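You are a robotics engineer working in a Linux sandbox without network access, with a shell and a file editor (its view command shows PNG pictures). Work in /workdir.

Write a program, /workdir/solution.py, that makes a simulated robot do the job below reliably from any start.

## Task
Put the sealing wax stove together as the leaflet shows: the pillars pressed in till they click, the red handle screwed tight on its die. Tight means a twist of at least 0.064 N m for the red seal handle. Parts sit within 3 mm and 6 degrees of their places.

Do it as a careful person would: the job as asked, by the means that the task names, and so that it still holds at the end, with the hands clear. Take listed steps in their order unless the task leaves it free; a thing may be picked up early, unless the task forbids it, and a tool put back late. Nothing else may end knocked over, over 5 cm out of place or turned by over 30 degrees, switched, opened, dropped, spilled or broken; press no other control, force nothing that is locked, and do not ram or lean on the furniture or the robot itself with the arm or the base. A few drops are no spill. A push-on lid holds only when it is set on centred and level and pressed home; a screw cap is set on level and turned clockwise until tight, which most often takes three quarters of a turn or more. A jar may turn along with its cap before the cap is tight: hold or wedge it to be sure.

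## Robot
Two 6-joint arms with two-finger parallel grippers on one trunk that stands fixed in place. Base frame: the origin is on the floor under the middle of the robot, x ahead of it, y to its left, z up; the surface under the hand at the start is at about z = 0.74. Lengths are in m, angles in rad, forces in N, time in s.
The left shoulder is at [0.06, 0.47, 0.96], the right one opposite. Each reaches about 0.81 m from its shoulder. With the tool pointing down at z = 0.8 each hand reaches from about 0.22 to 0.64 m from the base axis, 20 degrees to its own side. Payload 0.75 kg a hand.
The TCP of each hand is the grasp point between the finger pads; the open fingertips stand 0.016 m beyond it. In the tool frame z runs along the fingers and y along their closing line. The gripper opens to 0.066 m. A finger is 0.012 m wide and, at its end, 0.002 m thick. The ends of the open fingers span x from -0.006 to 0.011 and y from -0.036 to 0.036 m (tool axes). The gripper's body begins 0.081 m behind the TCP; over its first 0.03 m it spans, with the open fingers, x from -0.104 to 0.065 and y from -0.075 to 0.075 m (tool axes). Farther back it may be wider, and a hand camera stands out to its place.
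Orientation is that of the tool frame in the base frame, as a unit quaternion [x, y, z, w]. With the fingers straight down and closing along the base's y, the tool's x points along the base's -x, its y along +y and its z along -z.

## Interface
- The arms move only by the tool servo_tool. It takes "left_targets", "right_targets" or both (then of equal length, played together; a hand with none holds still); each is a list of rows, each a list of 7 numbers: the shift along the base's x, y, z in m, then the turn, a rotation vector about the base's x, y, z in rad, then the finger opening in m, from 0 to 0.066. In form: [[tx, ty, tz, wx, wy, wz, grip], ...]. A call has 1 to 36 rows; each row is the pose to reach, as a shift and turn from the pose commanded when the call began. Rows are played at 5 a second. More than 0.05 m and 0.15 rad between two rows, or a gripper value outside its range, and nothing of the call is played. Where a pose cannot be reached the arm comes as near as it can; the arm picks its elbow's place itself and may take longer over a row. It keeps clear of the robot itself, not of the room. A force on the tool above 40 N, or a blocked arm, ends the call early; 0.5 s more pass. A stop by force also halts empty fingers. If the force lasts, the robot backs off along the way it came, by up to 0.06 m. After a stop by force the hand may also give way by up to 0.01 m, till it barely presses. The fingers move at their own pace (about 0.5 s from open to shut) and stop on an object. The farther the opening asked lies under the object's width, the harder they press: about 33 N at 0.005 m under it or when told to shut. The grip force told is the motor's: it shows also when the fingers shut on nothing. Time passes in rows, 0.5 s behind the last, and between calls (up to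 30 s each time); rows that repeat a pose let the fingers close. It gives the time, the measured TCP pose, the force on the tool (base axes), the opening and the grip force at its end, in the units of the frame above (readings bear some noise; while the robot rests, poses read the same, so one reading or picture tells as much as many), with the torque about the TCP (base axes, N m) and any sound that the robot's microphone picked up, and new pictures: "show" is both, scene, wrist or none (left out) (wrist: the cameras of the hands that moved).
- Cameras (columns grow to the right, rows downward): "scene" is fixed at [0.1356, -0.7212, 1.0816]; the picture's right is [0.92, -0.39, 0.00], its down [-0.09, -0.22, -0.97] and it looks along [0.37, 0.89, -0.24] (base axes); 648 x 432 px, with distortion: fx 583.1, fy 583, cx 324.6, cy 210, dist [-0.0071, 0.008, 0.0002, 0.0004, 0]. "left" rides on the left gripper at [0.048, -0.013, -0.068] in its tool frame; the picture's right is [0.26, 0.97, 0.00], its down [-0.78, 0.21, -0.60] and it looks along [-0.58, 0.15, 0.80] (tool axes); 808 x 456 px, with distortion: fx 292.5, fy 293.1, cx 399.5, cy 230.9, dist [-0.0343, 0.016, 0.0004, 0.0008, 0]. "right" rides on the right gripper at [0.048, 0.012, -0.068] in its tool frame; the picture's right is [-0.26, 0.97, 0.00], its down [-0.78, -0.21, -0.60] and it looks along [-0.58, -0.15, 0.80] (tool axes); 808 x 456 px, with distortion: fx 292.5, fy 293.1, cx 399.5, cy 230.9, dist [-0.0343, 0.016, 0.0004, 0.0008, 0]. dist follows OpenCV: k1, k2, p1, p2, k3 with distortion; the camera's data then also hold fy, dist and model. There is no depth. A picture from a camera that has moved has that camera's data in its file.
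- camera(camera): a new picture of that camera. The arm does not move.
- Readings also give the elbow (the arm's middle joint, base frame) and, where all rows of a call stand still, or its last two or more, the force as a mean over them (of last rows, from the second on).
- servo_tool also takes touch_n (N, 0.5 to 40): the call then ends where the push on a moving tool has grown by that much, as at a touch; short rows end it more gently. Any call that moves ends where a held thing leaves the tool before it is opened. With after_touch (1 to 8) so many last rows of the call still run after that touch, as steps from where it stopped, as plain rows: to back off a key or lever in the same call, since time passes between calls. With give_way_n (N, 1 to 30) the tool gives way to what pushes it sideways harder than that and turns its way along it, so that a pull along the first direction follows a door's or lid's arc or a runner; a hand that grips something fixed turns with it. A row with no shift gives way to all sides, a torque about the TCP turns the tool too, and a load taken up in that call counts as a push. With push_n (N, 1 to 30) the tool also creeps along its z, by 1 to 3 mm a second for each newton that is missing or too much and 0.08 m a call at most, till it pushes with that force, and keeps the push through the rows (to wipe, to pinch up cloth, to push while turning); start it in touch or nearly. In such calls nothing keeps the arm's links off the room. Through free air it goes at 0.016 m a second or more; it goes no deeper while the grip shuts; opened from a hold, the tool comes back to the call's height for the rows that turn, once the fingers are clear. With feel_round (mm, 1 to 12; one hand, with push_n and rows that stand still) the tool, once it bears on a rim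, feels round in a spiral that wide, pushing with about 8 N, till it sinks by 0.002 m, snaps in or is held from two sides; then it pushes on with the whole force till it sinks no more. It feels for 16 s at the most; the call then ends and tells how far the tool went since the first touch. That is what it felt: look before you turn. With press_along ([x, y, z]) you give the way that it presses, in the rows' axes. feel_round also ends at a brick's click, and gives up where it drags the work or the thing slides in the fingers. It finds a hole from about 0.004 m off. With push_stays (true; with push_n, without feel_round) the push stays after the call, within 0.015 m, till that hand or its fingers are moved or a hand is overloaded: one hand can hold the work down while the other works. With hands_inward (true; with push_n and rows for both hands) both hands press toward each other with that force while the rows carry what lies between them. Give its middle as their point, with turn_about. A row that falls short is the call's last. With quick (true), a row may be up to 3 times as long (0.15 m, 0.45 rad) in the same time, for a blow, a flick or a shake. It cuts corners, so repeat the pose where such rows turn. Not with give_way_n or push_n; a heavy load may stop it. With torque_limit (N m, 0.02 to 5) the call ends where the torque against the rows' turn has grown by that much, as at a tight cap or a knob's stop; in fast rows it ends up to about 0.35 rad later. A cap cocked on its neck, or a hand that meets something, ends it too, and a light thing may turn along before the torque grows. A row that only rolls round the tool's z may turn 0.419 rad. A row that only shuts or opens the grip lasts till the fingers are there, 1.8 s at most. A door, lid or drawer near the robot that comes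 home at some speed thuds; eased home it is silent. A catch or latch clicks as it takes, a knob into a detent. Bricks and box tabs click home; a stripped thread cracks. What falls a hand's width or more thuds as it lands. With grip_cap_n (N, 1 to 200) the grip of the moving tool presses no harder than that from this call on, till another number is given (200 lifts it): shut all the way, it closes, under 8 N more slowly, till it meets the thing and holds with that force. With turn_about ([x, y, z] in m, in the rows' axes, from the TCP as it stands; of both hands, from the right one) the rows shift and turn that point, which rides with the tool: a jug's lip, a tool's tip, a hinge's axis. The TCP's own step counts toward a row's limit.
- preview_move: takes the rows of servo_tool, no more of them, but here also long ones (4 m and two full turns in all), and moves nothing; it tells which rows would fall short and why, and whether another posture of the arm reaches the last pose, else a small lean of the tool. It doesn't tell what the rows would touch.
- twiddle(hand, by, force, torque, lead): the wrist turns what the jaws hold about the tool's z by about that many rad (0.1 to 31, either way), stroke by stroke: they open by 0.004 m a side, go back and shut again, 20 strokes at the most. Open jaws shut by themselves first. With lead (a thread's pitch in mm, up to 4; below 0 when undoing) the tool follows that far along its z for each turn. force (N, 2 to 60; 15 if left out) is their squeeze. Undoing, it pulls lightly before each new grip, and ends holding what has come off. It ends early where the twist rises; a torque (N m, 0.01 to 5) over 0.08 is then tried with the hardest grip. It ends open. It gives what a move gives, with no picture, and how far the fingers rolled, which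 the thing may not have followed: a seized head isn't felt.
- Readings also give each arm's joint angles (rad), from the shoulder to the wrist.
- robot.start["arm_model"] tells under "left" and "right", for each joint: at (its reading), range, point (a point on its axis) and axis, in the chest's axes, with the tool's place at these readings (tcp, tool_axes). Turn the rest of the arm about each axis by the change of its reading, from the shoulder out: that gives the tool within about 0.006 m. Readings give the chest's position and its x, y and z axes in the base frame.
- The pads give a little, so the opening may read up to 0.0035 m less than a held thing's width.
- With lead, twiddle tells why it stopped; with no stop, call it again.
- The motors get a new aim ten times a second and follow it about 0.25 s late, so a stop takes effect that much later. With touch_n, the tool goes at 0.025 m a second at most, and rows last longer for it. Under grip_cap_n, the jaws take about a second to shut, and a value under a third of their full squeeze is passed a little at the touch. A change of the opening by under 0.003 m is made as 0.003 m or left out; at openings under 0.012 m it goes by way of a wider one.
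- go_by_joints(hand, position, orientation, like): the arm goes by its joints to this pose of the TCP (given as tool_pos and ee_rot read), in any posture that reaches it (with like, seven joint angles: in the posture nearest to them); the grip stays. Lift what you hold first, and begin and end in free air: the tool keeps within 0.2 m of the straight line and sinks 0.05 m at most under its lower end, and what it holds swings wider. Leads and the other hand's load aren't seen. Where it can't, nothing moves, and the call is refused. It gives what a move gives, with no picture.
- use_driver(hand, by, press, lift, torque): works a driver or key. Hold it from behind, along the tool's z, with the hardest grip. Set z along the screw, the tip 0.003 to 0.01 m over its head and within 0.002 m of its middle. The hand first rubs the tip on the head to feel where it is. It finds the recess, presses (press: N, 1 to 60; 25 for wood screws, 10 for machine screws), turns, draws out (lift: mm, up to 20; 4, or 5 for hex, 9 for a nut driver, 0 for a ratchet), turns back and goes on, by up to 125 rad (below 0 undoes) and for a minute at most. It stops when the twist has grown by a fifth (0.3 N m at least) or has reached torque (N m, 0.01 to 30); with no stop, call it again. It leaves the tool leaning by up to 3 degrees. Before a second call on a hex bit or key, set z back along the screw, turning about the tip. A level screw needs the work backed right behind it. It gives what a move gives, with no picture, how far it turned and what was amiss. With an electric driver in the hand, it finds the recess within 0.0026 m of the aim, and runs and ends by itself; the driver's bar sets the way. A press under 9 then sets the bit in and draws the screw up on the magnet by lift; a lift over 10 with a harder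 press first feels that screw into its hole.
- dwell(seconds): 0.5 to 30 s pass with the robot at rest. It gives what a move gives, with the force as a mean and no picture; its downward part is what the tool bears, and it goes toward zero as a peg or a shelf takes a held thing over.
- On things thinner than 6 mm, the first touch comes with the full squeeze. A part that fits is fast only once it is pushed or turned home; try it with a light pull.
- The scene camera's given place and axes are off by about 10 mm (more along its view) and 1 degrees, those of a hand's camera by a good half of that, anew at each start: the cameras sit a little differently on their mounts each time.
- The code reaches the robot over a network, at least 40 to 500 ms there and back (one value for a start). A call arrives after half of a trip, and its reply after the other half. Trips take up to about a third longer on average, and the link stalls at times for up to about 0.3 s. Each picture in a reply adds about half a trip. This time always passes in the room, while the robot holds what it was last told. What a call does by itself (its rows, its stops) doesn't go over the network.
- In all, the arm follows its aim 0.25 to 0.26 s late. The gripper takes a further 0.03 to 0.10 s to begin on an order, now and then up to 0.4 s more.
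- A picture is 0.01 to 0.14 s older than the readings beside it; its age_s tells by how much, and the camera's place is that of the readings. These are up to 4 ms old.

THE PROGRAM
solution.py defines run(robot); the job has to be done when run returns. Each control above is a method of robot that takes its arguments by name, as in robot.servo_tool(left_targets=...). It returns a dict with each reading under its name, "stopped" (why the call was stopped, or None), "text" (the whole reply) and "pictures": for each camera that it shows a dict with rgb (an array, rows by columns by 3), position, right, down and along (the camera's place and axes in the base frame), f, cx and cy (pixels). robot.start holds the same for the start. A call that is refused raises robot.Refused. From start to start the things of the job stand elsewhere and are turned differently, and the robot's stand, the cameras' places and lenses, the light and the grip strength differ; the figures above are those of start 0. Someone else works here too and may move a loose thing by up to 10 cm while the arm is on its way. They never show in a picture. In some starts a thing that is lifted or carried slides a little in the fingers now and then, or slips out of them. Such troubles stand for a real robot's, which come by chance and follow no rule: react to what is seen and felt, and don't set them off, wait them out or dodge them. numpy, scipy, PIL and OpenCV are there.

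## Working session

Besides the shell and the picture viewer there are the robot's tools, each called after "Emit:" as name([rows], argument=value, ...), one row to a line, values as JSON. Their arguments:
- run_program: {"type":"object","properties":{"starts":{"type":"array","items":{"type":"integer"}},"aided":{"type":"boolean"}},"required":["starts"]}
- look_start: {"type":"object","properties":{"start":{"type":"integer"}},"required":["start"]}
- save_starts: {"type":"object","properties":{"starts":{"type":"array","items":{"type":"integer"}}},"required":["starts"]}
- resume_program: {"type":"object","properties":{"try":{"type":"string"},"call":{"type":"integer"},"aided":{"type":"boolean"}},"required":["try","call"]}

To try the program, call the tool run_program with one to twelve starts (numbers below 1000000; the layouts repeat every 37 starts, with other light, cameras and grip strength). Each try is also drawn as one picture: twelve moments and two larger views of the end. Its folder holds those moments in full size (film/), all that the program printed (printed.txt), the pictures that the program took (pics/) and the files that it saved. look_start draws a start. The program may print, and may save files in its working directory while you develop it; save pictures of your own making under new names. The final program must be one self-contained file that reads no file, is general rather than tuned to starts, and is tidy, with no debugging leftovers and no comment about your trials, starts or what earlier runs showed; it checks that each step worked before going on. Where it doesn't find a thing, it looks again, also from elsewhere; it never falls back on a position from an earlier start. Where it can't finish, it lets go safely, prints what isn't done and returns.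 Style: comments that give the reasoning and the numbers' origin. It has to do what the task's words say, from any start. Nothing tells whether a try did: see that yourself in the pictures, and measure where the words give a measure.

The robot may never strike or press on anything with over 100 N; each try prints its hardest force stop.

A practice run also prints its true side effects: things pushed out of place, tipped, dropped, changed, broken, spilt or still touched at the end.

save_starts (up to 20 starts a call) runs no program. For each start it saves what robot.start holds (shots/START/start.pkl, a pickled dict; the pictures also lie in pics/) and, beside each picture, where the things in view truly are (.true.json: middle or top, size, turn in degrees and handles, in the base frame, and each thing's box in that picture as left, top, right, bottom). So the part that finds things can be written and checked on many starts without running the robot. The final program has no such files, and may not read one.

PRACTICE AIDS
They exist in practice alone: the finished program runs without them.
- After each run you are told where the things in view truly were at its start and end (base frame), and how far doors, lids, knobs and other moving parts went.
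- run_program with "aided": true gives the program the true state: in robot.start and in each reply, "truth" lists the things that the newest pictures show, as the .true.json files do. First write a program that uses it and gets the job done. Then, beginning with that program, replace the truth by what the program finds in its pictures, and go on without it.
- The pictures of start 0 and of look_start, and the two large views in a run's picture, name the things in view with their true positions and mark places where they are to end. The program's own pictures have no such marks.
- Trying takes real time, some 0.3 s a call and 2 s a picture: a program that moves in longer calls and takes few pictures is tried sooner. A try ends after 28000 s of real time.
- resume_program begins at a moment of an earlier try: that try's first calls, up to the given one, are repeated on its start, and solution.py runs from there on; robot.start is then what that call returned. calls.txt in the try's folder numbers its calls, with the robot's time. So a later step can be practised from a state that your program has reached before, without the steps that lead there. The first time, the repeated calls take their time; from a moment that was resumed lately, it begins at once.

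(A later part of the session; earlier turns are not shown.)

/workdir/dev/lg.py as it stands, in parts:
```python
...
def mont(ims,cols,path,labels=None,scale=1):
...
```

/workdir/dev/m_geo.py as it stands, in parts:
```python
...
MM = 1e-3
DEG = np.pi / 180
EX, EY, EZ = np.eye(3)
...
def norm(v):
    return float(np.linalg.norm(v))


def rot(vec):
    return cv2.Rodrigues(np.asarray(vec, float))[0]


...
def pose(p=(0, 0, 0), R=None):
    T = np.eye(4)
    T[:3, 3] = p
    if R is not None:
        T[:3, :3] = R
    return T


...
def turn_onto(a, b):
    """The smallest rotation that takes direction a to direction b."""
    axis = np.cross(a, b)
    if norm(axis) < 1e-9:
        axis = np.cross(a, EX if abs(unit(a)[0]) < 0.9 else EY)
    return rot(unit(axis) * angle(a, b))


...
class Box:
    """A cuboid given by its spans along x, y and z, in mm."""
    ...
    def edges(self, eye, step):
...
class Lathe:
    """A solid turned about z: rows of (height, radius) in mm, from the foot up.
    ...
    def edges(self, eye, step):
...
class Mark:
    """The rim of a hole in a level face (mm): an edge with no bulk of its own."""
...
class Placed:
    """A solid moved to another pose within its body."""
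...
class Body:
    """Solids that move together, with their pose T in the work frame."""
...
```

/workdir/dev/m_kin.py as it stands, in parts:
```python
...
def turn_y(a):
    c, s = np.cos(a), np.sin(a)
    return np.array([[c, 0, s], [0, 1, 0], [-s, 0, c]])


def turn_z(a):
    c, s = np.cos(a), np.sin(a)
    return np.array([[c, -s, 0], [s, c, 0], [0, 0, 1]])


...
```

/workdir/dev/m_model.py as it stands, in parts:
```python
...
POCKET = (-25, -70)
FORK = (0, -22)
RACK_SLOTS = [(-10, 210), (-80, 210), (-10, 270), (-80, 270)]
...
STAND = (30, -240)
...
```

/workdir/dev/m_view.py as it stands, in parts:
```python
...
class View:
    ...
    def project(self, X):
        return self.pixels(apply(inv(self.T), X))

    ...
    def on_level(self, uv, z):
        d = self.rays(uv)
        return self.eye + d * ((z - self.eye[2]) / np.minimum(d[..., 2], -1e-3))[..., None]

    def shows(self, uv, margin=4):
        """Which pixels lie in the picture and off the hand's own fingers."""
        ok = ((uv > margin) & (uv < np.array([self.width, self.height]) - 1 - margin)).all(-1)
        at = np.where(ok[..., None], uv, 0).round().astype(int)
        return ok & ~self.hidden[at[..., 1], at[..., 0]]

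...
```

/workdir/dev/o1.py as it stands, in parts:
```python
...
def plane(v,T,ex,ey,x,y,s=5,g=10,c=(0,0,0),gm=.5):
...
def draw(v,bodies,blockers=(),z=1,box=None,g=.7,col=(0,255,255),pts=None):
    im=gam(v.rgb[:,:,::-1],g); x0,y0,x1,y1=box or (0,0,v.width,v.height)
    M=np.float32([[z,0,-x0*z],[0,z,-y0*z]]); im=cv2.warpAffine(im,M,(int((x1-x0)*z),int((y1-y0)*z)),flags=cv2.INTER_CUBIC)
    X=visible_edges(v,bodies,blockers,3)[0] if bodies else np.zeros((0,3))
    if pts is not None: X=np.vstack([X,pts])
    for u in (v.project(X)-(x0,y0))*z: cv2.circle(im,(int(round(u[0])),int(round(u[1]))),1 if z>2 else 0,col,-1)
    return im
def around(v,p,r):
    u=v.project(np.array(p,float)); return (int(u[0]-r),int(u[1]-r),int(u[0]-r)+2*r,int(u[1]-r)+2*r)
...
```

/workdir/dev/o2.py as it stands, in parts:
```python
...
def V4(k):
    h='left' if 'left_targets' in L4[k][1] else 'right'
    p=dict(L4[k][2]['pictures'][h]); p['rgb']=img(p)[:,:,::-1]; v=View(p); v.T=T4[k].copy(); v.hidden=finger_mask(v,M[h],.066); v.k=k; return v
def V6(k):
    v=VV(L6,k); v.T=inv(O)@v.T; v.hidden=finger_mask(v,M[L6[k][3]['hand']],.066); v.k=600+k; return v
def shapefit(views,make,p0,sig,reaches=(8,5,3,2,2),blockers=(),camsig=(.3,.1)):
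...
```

View /workdir/v/a.png

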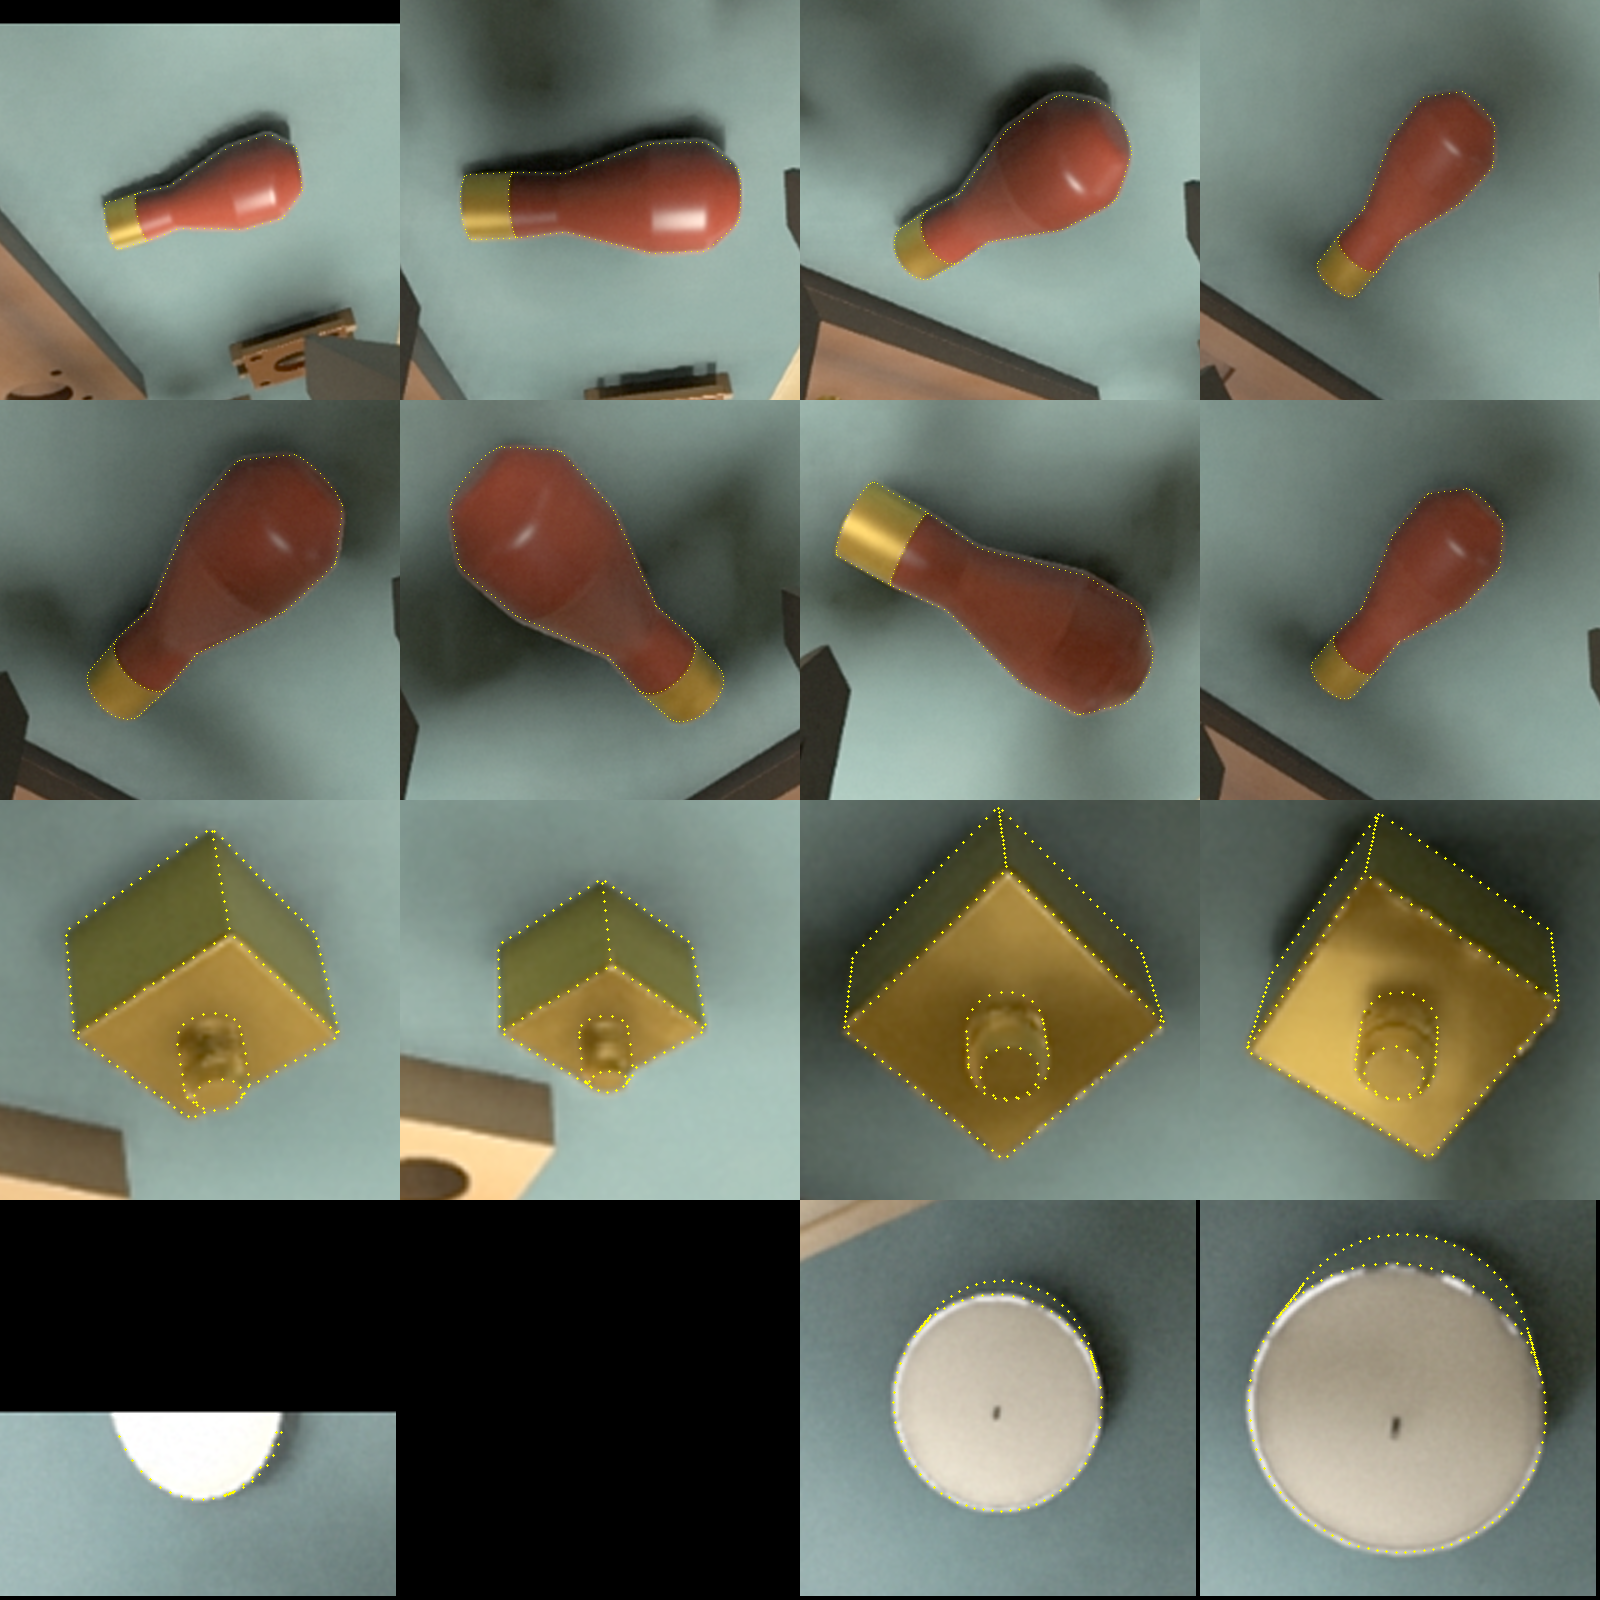

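```bash
cd /workdir/dev; cat > o4.py <<'E'
from o2 import *
ims=[]
v=V6(41); a=v.on_level(np.array([314,172.]),.008)/MM; b=v.on_level(np.array([500,160.]),.006)/MM; print(a,b); yaw=np.arctan2(*(b-a)[1::-1])/DEG
vs=[V6(k) for k in(38,41)]+[V4(k) for k in (37,38,40,41,12,29) if k in T4]
def rod(a,b,r,rims=()):
    a,b=np.array(a,float),np.array(b,float)
    return Placed(Lathe([(0,r),(norm(b-a),r)],rims=rims),pose(a*MM,turn_onto(EZ,b-a)))
def make(p):
    S=[Lathe([(-p['d'],p['rb']),(0,p['R'])],rims=(1,)),Mark(0,0,p['wz'],p['wr']),
       rod((16,0,p['s0']),(p['s1x'],0,p['s1']),1.3),
       Placed(Lathe([(p['h0'],p['hr0']),(p['h1'],p['hr']),(p['h2'],p['hr']),(p['h3'],p['hr3'])],rims=(0,)),pose((0,0,p['hz']*MM),turn_y(90*DEG)))]
    return [Body('s',S,pose(np.array([p['x'],p['y'],p['z']])*MM,turn_z(p['yaw']*DEG)@turn_y(p['tilt']*DEG)@rot(p['roll']*DEG*EX)))]
p=dict(x=a[0],y=a[1],z=10,yaw=yaw,tilt=6,roll=0,d=10,rb=8,R=16,wz=0,wr=11.5,s0=-1,s1x=40,s1=5,h0=44,hr0=3.5,h1=48,hr=6,h2=103,h3=106,hr3=4,hz=6)
B,p=shapefit(vs,make,p,dict(x=8,y=8,yaw=10,wz=1,s1x=.5,tilt=5),(12,8,6,4,3,2,2))
ims=[draw(v,B,(),2,around(v,B[0].T[:3,3]+B[0].T[:3,0]*.045,150)) for v in vs[:6]]
mont(ims,3,'a.png')
T=B[0].T
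mont([plane(v,T,EX,-EZ,(-25,115),(-25,25),10,5) for v in vs[:2]],1,'b.png')
E
time python o4.py
```

```text
[-135.6932 -317.3001    8.    ] [ -91.7367 -230.6376    6.    ]
med res 0.19 1598 x=-136.92(0.17) y=-315.06(0.11) z=11.30(0.35) yaw=64.07(0.12) tilt=6.01(0.34) roll=-2.12(0.51) d=10.03(2.63) rb=8.05(2.42) R=16.21(0.07) wz=0.36(0.16) wr=11.96(0.05) s0=0.59(0.33) s1x=40.04(0.25) s1=5.16(0.43) h0=40.93(0.23) hr0=2.16(0.18) h1=44.79(0.71) hr=5.11(0.07) h2=102.74(1.76) h3=105.87(0.74) hr3=4.45(0.49) hz=5.69(0.43)
real	0m12.263s
user	0m13.140s
sys	0m0.467s
```

View /workdir/v/a.png

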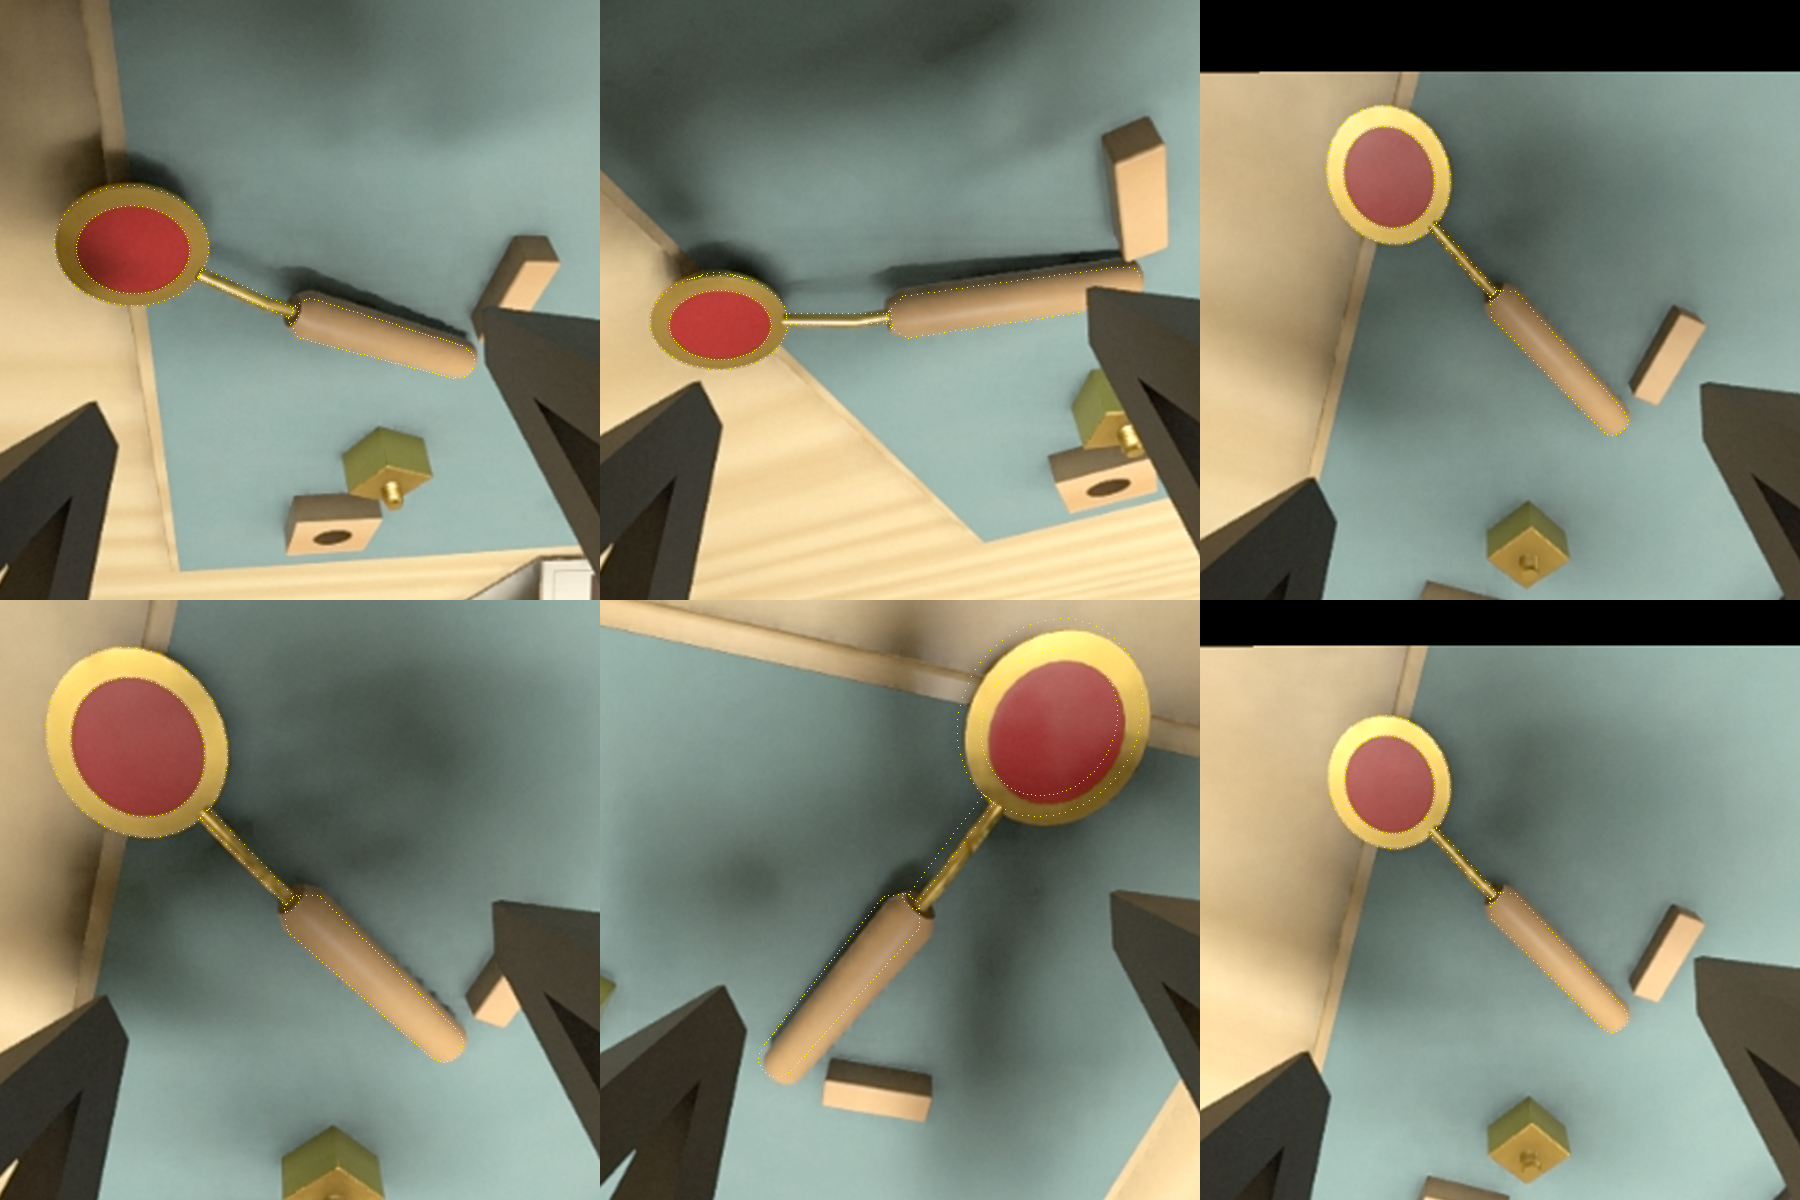

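```bash
cd /workdir/dev; cat > o5.py <<'E'
from o2 import *
ims=[]
def rod(a,b,r,rims=()):
    a,b=np.array(a,float),np.array(b,float)
    return Placed(Lathe([(0,r),(norm(b-a),r)],rims=rims),pose(a*MM,turn_onto(EZ,b-a)))
vs=[V6(k) for k in(38,41)]+[V4(k) for k in (37,38,41)]
def make(p):
    S=[Lathe([(-p['d'],p['rb']),(0,p['R'])],rims=(1,)),Mark(0,0,p['wz'],p['wr']),
       rod((16,0,p['s0']),(p['s1x'],0,p['s1']),p['sr']),rod((p['s1x'],0,p['s1']),(41,0,p['hz']),p['sr']),
       Placed(Lathe([(p['h0'],p['hr0']),(p['h1'],p['hr']),(p['h2'],p['hr2']),(p['h3'],p['hr3'])],rims=(0,)),pose((0,0,p['hz']*MM),turn_y(90*DEG)))]
    return [Body('s',S,pose(np.array([p['x'],p['y'],p['z']])*MM,turn_z(p['yaw']*DEG)@turn_y(p['tilt']*DEG)@rot(p['roll']*DEG*EX)))]
p=dict(x=-137,y=-315,z=11.3,yaw=64,tilt=6,roll=-2,d=11,rb=8,R=16,wz=0.3,wr=12,s0=0,s1x=33,s1=5,sr=1.4,h0=41,hr0=3.5,h1=45,hr=5.8,h2=103,hr2=5,h3=106,hr3=3.5,hz=5.7)
B,p=shapefit(vs,make,p,dict(wz=1,d=.5),(4,3,2,2))
ims=[draw(v,B,(),1.5,around(v,B[0].T[:3,3]+B[0].T[:3,0]*.045,133)) for v in vs[:4]]
def make(p): return [Body('r',[Box((p['x0'],p['x1']),(p['y0'],p['y1']),(0,p['h']))])]
B,p=shapefit(vs,make,dict(x0=-135,x1=-105,y0=-210,y1=-200,h=11),{},(12,8,6,4,3,2))
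ims+=[draw(v,B,(),4,around(v,np.array([-120,-205,5])*MM,50)) for v in vs[1:4]]
vs=[V4(k) for k in(13,14,12)]+[V6(k) for k in (45,47,29)]
def make(p): return [Body('p',[Lathe([(11,p['r']),(p['z1'],p['r'])]),Lathe([(p['z1'],p['r2']),(p['z2'],p['r2']),(p['z3'],p['r3'])],rims=(2,))],pose(np.array([x,y,0])*MM)) for x,y in RACK_SLOTS]
B,p=shapefit(vs,make,dict(r=6,z1=55,r2=3,z2=62,z3=63,r3=2.3),{},(4,3,2,2))
ims+=[draw(v,B,(),4,around(v,np.array([-10,210,45])*MM,50)) for v in vs[1:2]+vs[3:5]]
vs=[V4(k) for k in(18,19,20,21,22,23,24,25,26,27,31,32,33,34)]+[V6(k) for k in (60,32,11)]
def make(p):
    y0,y1,w,w0=p['y0'],p['y1'],p['w'],p['w0']
    return [Body('f',[Lathe([(18,p['r']),(p['z0'],p['r'])],rims=(),at=FORK),Box((-w,w),(y0,y1),(p['z0'],p['z1'])),Box((-w,-w0),(y0,y1),(p['z1'],p['z2'])),Box((w0,w),(y0,y1),(p['z1'],p['z2']))])]
vs=[v for v in vs if v.shows(v.project(np.array([[0,-22,65]])*MM),10)[0]]; print([v.k for v in vs])
B,p=shapefit(vs,make,dict(y0=-26,y1=-18,w=11,w0=8.5,r=3,z0=60,z1=63,z2=73),{},(8,6,4,3,2,2))
ims+=[draw(v,B,(),4,around(v,np.array([0,-22,62])*MM,50)) for v in vs[:5]+vs[-2:]]
vs=[V4(k) for k in(54,55,56)]+[V6(k) for k in (4,29,60,45)]
def make(p): return [Body('d',[Lathe([(0,19),(p['h'],p['r'])])],pose(np.array([p['x'],p['y'],0])*MM))]
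vs=[v for v in vs if v.shows(v.project(np.array([[-171,253,10]])*MM),10)[0]]; print([v.k for v in vs])
B,p=shapefit(vs,make,dict(x=-171,y=253,r=19,h=17),{},(6,4,3,2,2))
ims+=[draw(v,B,(),4,around(v,B[0].T[:3,3]+B[0].T[:3,2]*.012,50)) for v in vs[3:]]
mont(ims,5,'a.png')
E
time python o5.py
```

```text
med res 0.16 1496 x=-137.66(0.22) y=-314.68(0.16) z=12.57(0.42) yaw=64.23(0.13) tilt=4.96(0.33) roll=-2.49(0.52) d=10.96(0.46) rb=7.82(0.47) R=16.03(0.07) wz=0.44(0.16) wr=11.80(0.06) s0=0.11(0.38) s1x=32.61(0.29) s1=3.71(0.34) sr=1.17(0.08) h0=40.17(0.21) hr0=3.85(0.18) h1=44.25(0.73) hr=5.88(0.11) h2=102.96(1.30) hr2=4.99(0.14) h3=105.24(0.90) hr3=4.18(0.66) hz=3.80(0.38)
med res 0.49 86 x0=-132.06(0.38) x1=-106.70(0.89) y0=-208.39(0.33) y1=-200.00(3.00) h=2.05(0.76)
med res 0.20 1923 r=5.90(0.02) z1=55.10(0.14) r2=2.97(0.05) z2=61.71(0.17) z3=63.06(0.14) r3=2.20(0.04)
[20, 21, 22, 23, 24, 25, 26, 27, 31, 32, 33, 34, 660, 632, 611]
med res 0.29 2063 y0=-24.82(0.08) y1=-19.14(0.08) w=9.31(0.07) w0=9.30(0.10) r=2.95(0.03) z0=60.50(0.20) z1=64.30(0.12) z2=72.98(0.12)
[54, 55, 56, 629]
med res 0.19 385 x=-170.66(0.20) y=252.78(0.19) r=19.34(0.08) h=20.17(0.45)
real	0m42.542s
user	0m43.784s
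sys	0m0.550s
```

View /workdir/v/a.png

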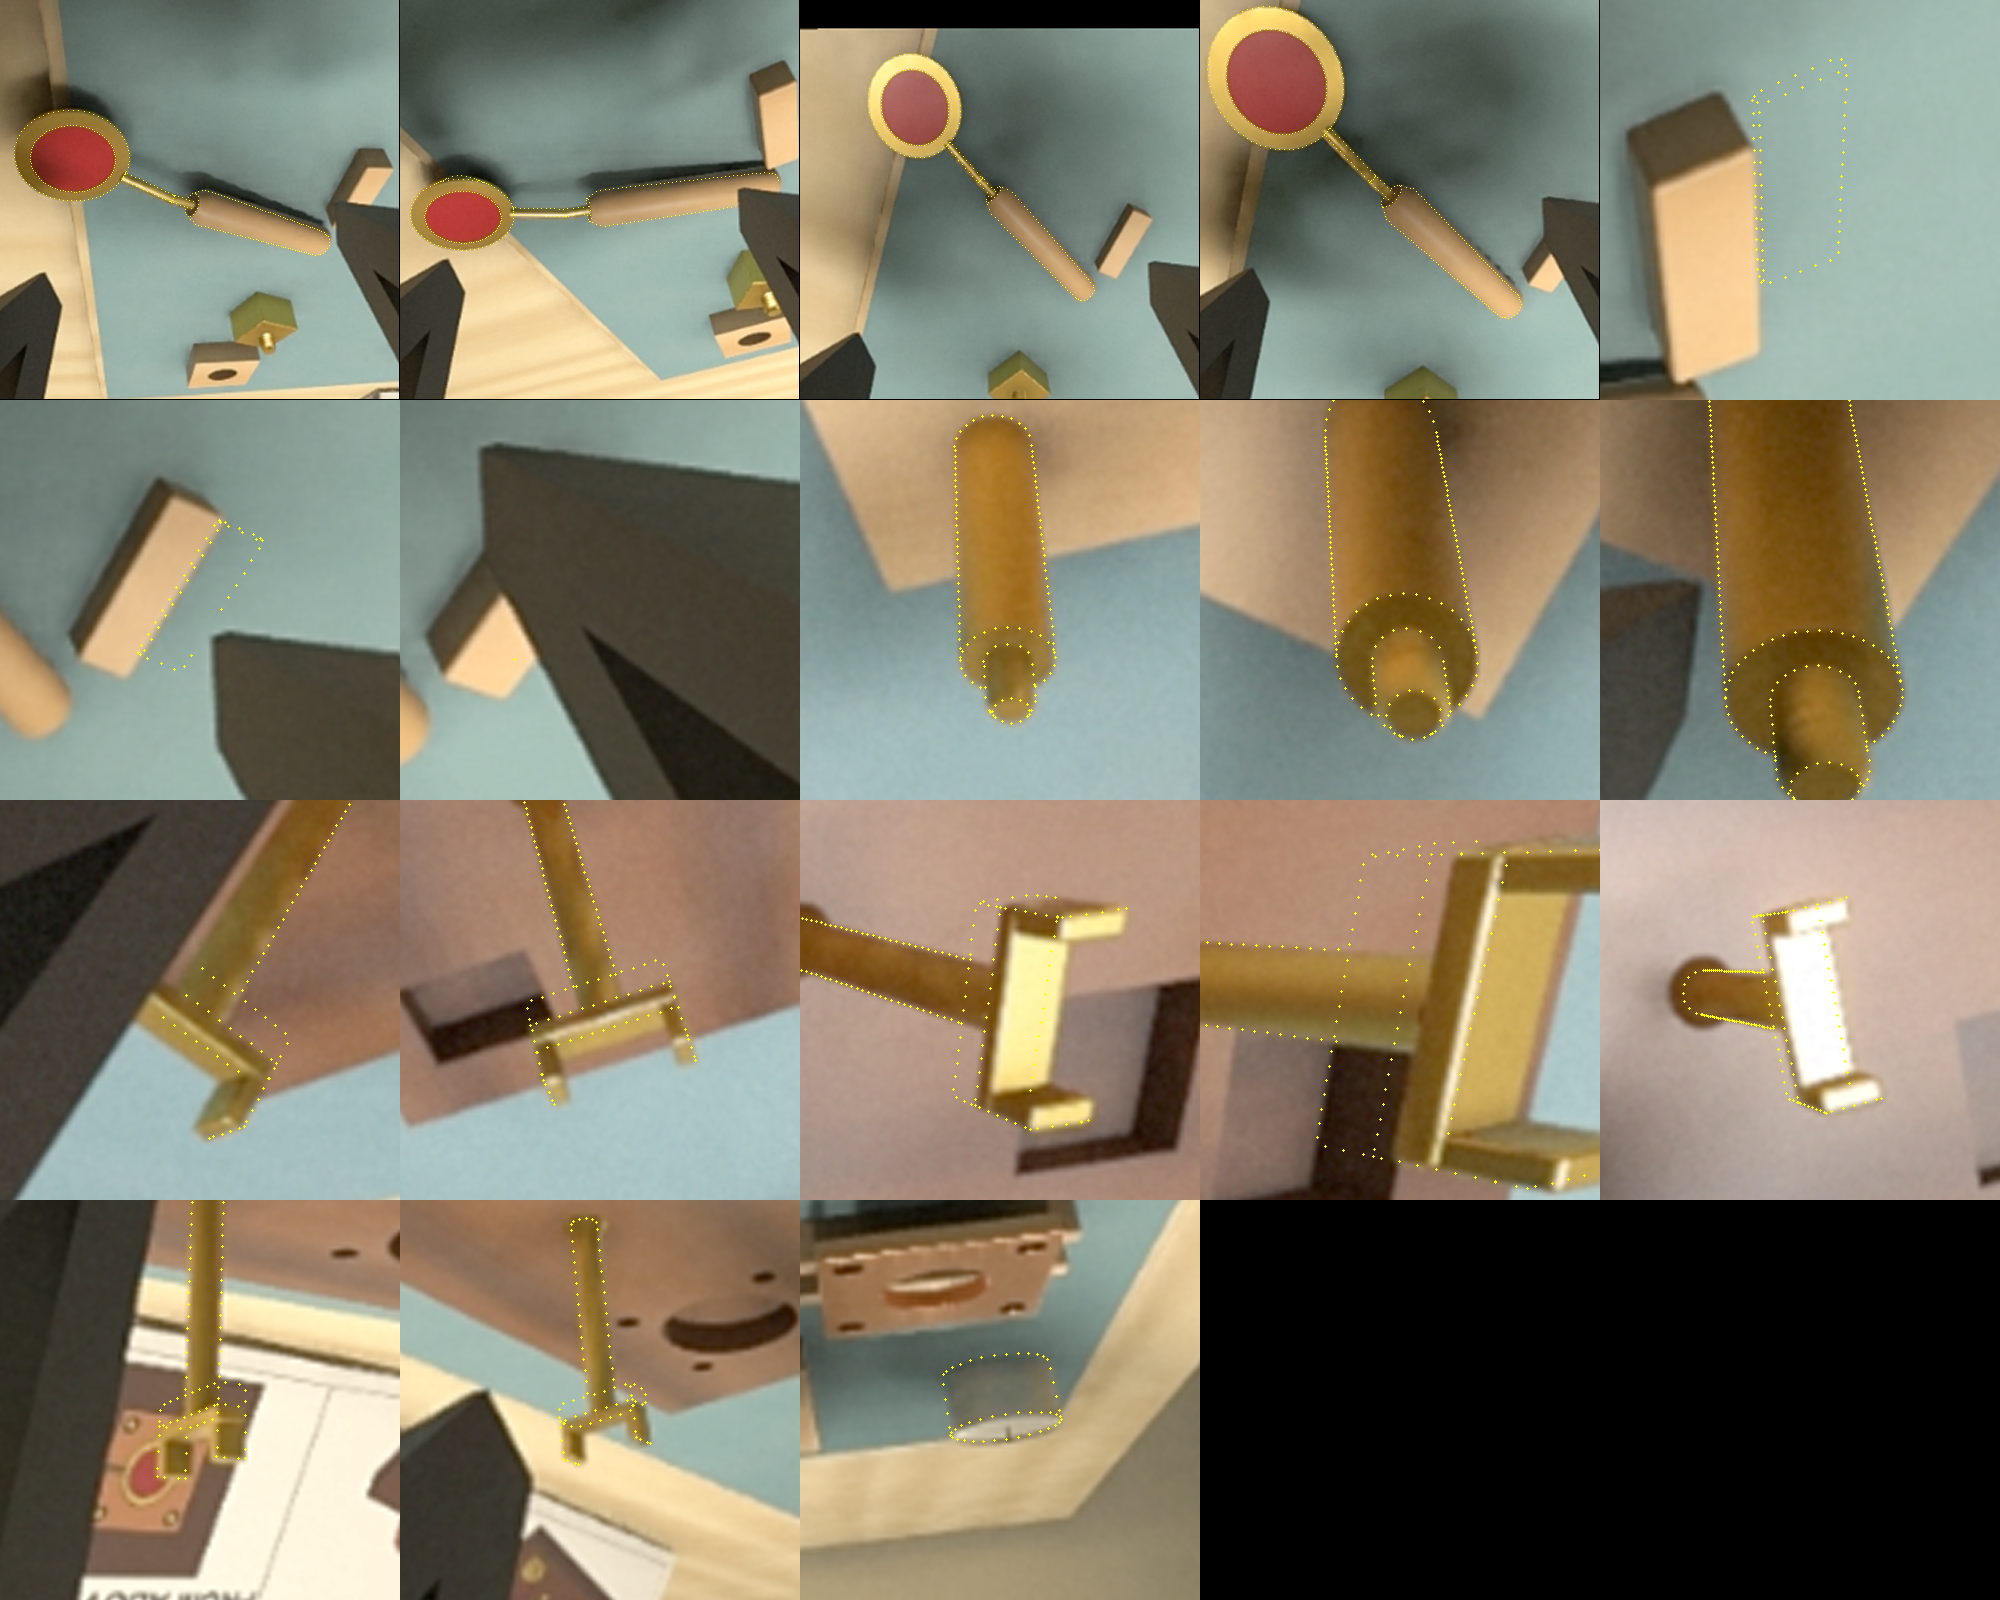

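```bash
cd /workdir/dev; cat > o6.py <<'E'
from o2 import *
ims=[]
vs=[V6(k) for k in(38,41)]+[V4(k) for k in (37,38,41)]
def make(p): return [Body('r',[Box((p['x0'],p['x1']),(p['y0'],p['y1']),(0,p['h']))])]
B,p=shapefit(vs,make,dict(x0=-132,x1=-108,y0=-216,y1=-208,h=10),{},(10,8,6,4,3,2))
ims+=[draw(v,B,(),4,around(v,np.array([-120,-212,5])*MM,50)) for v in vs[0:5]]
vs=[V4(k) for k in(20,21,22,23,24,25,26,31,32,33)]+[V6(k) for k in (60,32)]
def make(p):
    y0,y1,w,w0=p['y0'],p['y1'],p['w'],p['w0']
    return [Body('f',[Lathe([(18,p['rf']),(p['zf'],p['r']),(p['z0'],p['r'])],rims=(0,),at=FORK),Box((-w,w),(y0,y1),(p['z0'],p['z1'])),Box((-w,-w0),(y0,y1),(p['z1'],p['z2']),foot=False),Box((w0,w),(y0,y1),(p['z1'],p['z2']),foot=False)])]
B,p=shapefit(vs,make,dict(y0=-25,y1=-19,w=9.4,w0=7.4,r=3,rf=4.5,zf=21,z0=63.5,z1=65.5,z2=73),{},(4,3,2,2))
ims+=[draw(v,B,(),4,around(v,np.array([0,-22,62])*MM,50)) for v in vs[:5]]
ims+=[draw(v,B,(),4,around(v,np.array([0,-22,22])*MM,50)) for v in vs[3:5]+vs[-2:]]
# depths
vs=[V4(k) for k in(18,19,20,21,22,23,24,25,26,30,31,32,33,34)]
v=V4(19); ims+=[draw(v,[Body('m',[Mark(0,50,z,19.55) for z in(18,10)])],(),3,around(v,np.array([0,50,18])*MM,66))]
for k in (31,32,33):
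    v=V4(k); ims+=[draw(v,[Body('m',[Mark(*POCKET,z,12.6,square=True) for z in(18,6)])],(),3,around(v,np.array([*POCKET,18])*MM,66))]
v=V4(52); ims+=[draw(v,[Body('m',[Mark(*STAND,z,9.35) for z in(14,2)])],(),3,around(v,np.array([*STAND,14])*MM,66))]
v=V4(20); ims+=[draw(v,[Body('m',[Mark(0,50,z,19.55) for z in(18,10)])],(),3,around(v,np.array([0,50,18])*MM,66))]
mont(ims,5,'a.png')
E
time python o6.py
```

```text
med res 0.25 152 x0=-134.76(0.40) x1=-105.61(0.62) y0=-216.04(0.40) y1=-212.18(0.40) h=10.79(0.83)
med res 0.21 2043 y0=-24.88(0.09) y1=-19.11(0.08) w=9.29(0.04) w0=7.24(0.06) r=2.94(0.03) rf=4.81(0.07) zf=22.92(0.65) z0=64.41(0.12) z1=66.49(0.11) z2=73.07(0.11)Traceback (most recent call last):
  File "/workdir/dev/o6.py", line 16, in <module>
    v=V4(19); ims+=[draw(v,[Body('m',[Mark(0,50,z,19.55) for z in(18,10)])],(),3,around(v,np.array([0,50,18])*MM,66))]
                    ~~~~^^^^^^^^^^^^^^^^^^^^^^^^^^^^^^^^^^^^^^^^^^^^^^^^^^^^^^^^^^^^^^^^^^^^^^^^^^^^^^^^^^^^^^^^^^^^^
  File "/workdir/dev/o1.py", line 22, in draw
    X=visible_edges(v,bodies,blockers,3)[0] if bodies else np.zeros((0,3))
      ~~~~~~~~~~~~~^^^^^^^^^^^^^^^^^^^^^
  File "/workdir/dev/m_fit.py", line 13, in visible_edges
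    near = max(min(body.distance(view.eye[None])[0], 0.6), 0.06)
                   ~~~~~~~~~~~~~^^^^^^^^^^^^^^^^
  File "/workdir/dev/m_geo.py", line 294, in distance
    return np.min([s.distance(X) for s in self.bulk], axis=0)
           ~~~~~~^^^^^^^^^^^^^^^^^^^^^^^^^^^^^^^^^^^^^^^^^^^^
    return _wrapreduction(a, np.minimum, 'min', axis, None, out,
                          keepdims=keepdims, initial=initial, where=where)
    return ufunc.reduce(obj, axis, dtype, out, **passkwargs)
           ~~~~~~~~~~~~^^^^^^^^^^^^^^^^^^^^^^^^^^^^^^^^^^^^^
ValueError: zero-size array to reduction operation minimum which has no identity

real	0m15.701s
user	0m15.782s
sys	0m0.454s
```

View /workdir/v/a.png

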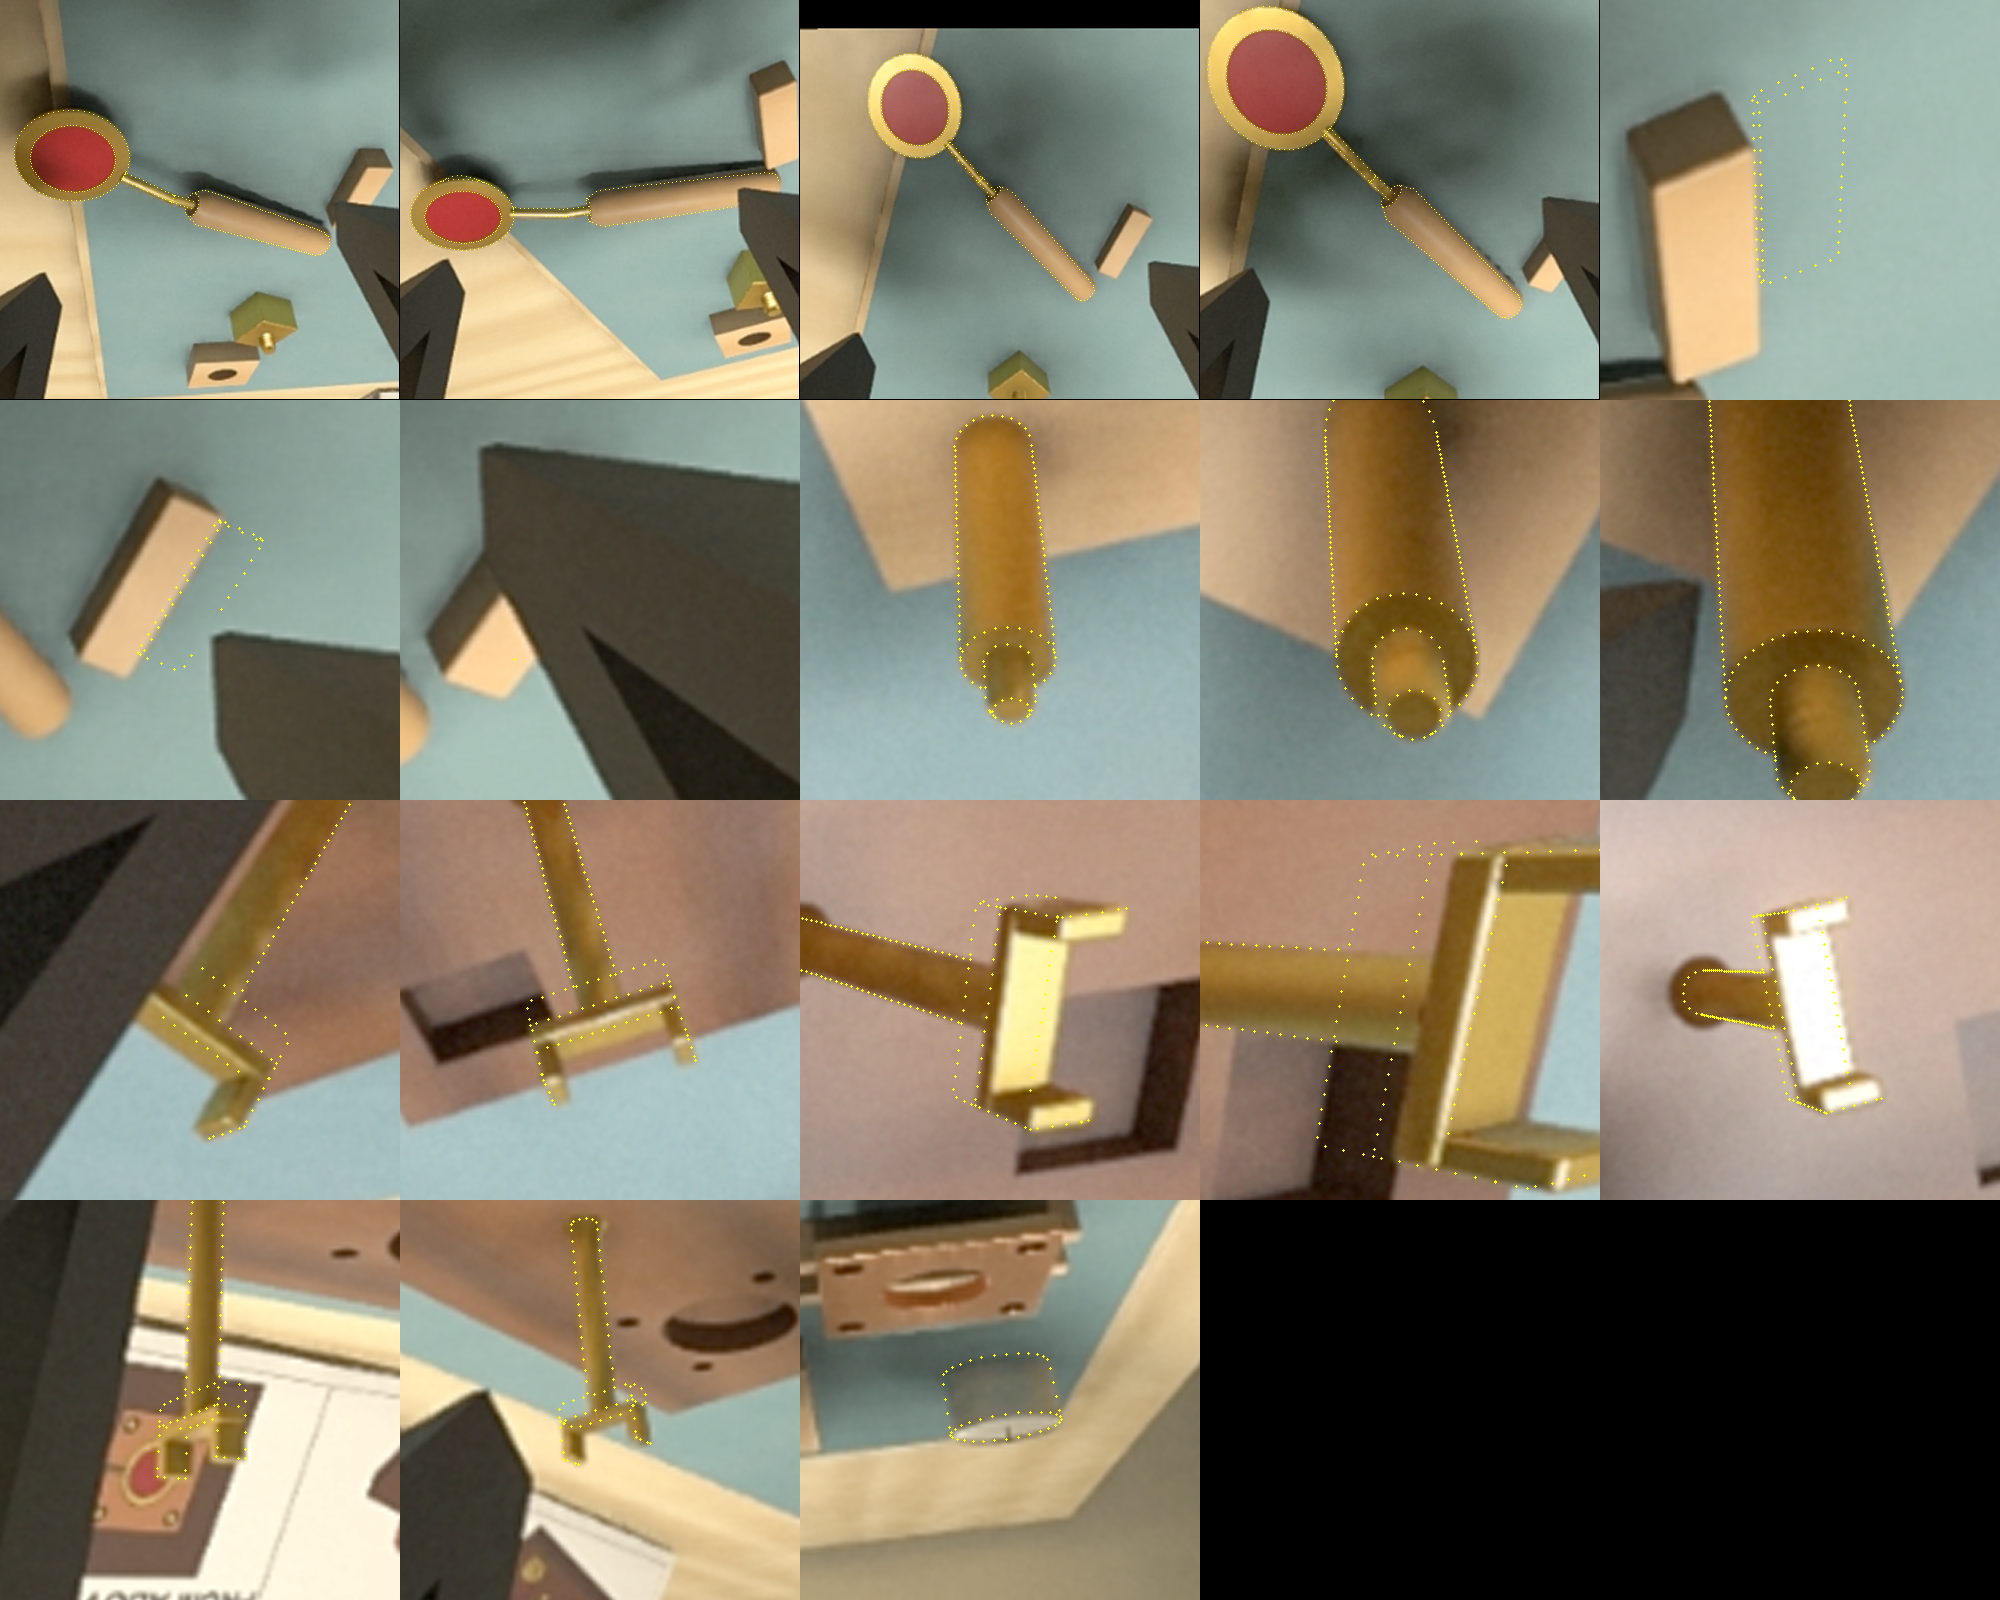

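```bash
cd /workdir/dev; cat > o6.py <<'E'
from o2 import *
ims=[]
vs=[V6(k) for k in(38,41)]+[V4(k) for k in (37,38,41)]
def make(p): return [Body('r',[Box((p['x0'],p['x1']),(p['y0'],p['y1']),(0,p['h']))])]
B,p=shapefit(vs,make,dict(x0=-135,x1=-105,y0=-220,y1=-212,h=10),{},(6,4,3,2))
ims+=[draw(v,B,(),3,around(v,np.array([-120,-216,5])*MM,50)) for v in vs[1:3]]
def marks(v,ms,c):
    return draw(v,[],(),2.3,around(v,np.array(c)*MM,66),pts=np.vstack([m.edges(v.eye,.003)[0] for m in ms]))
for k in (19,20): ims+=[marks(V4(k),[Mark(0,50,z,19.55) for z in(18,10)],[0,50,18])]
for k in (31,32,33): ims+=[marks(V4(k),[Mark(*POCKET,z,12.6,square=True) for z in(18,8)],[*POCKET,18])]
ims+=[marks(V4(52),[Mark(*STAND,z,9.35) for z in(14,2)],[*STAND,14])]
mont(ims,4,'a.png')
E
python o6.py
```

```text
med res 0.10 306 x0=-134.59(0.30) x1=-105.04(0.38) y0=-221.48(0.22) y1=-211.79(0.27) h=9.91(0.28)
```

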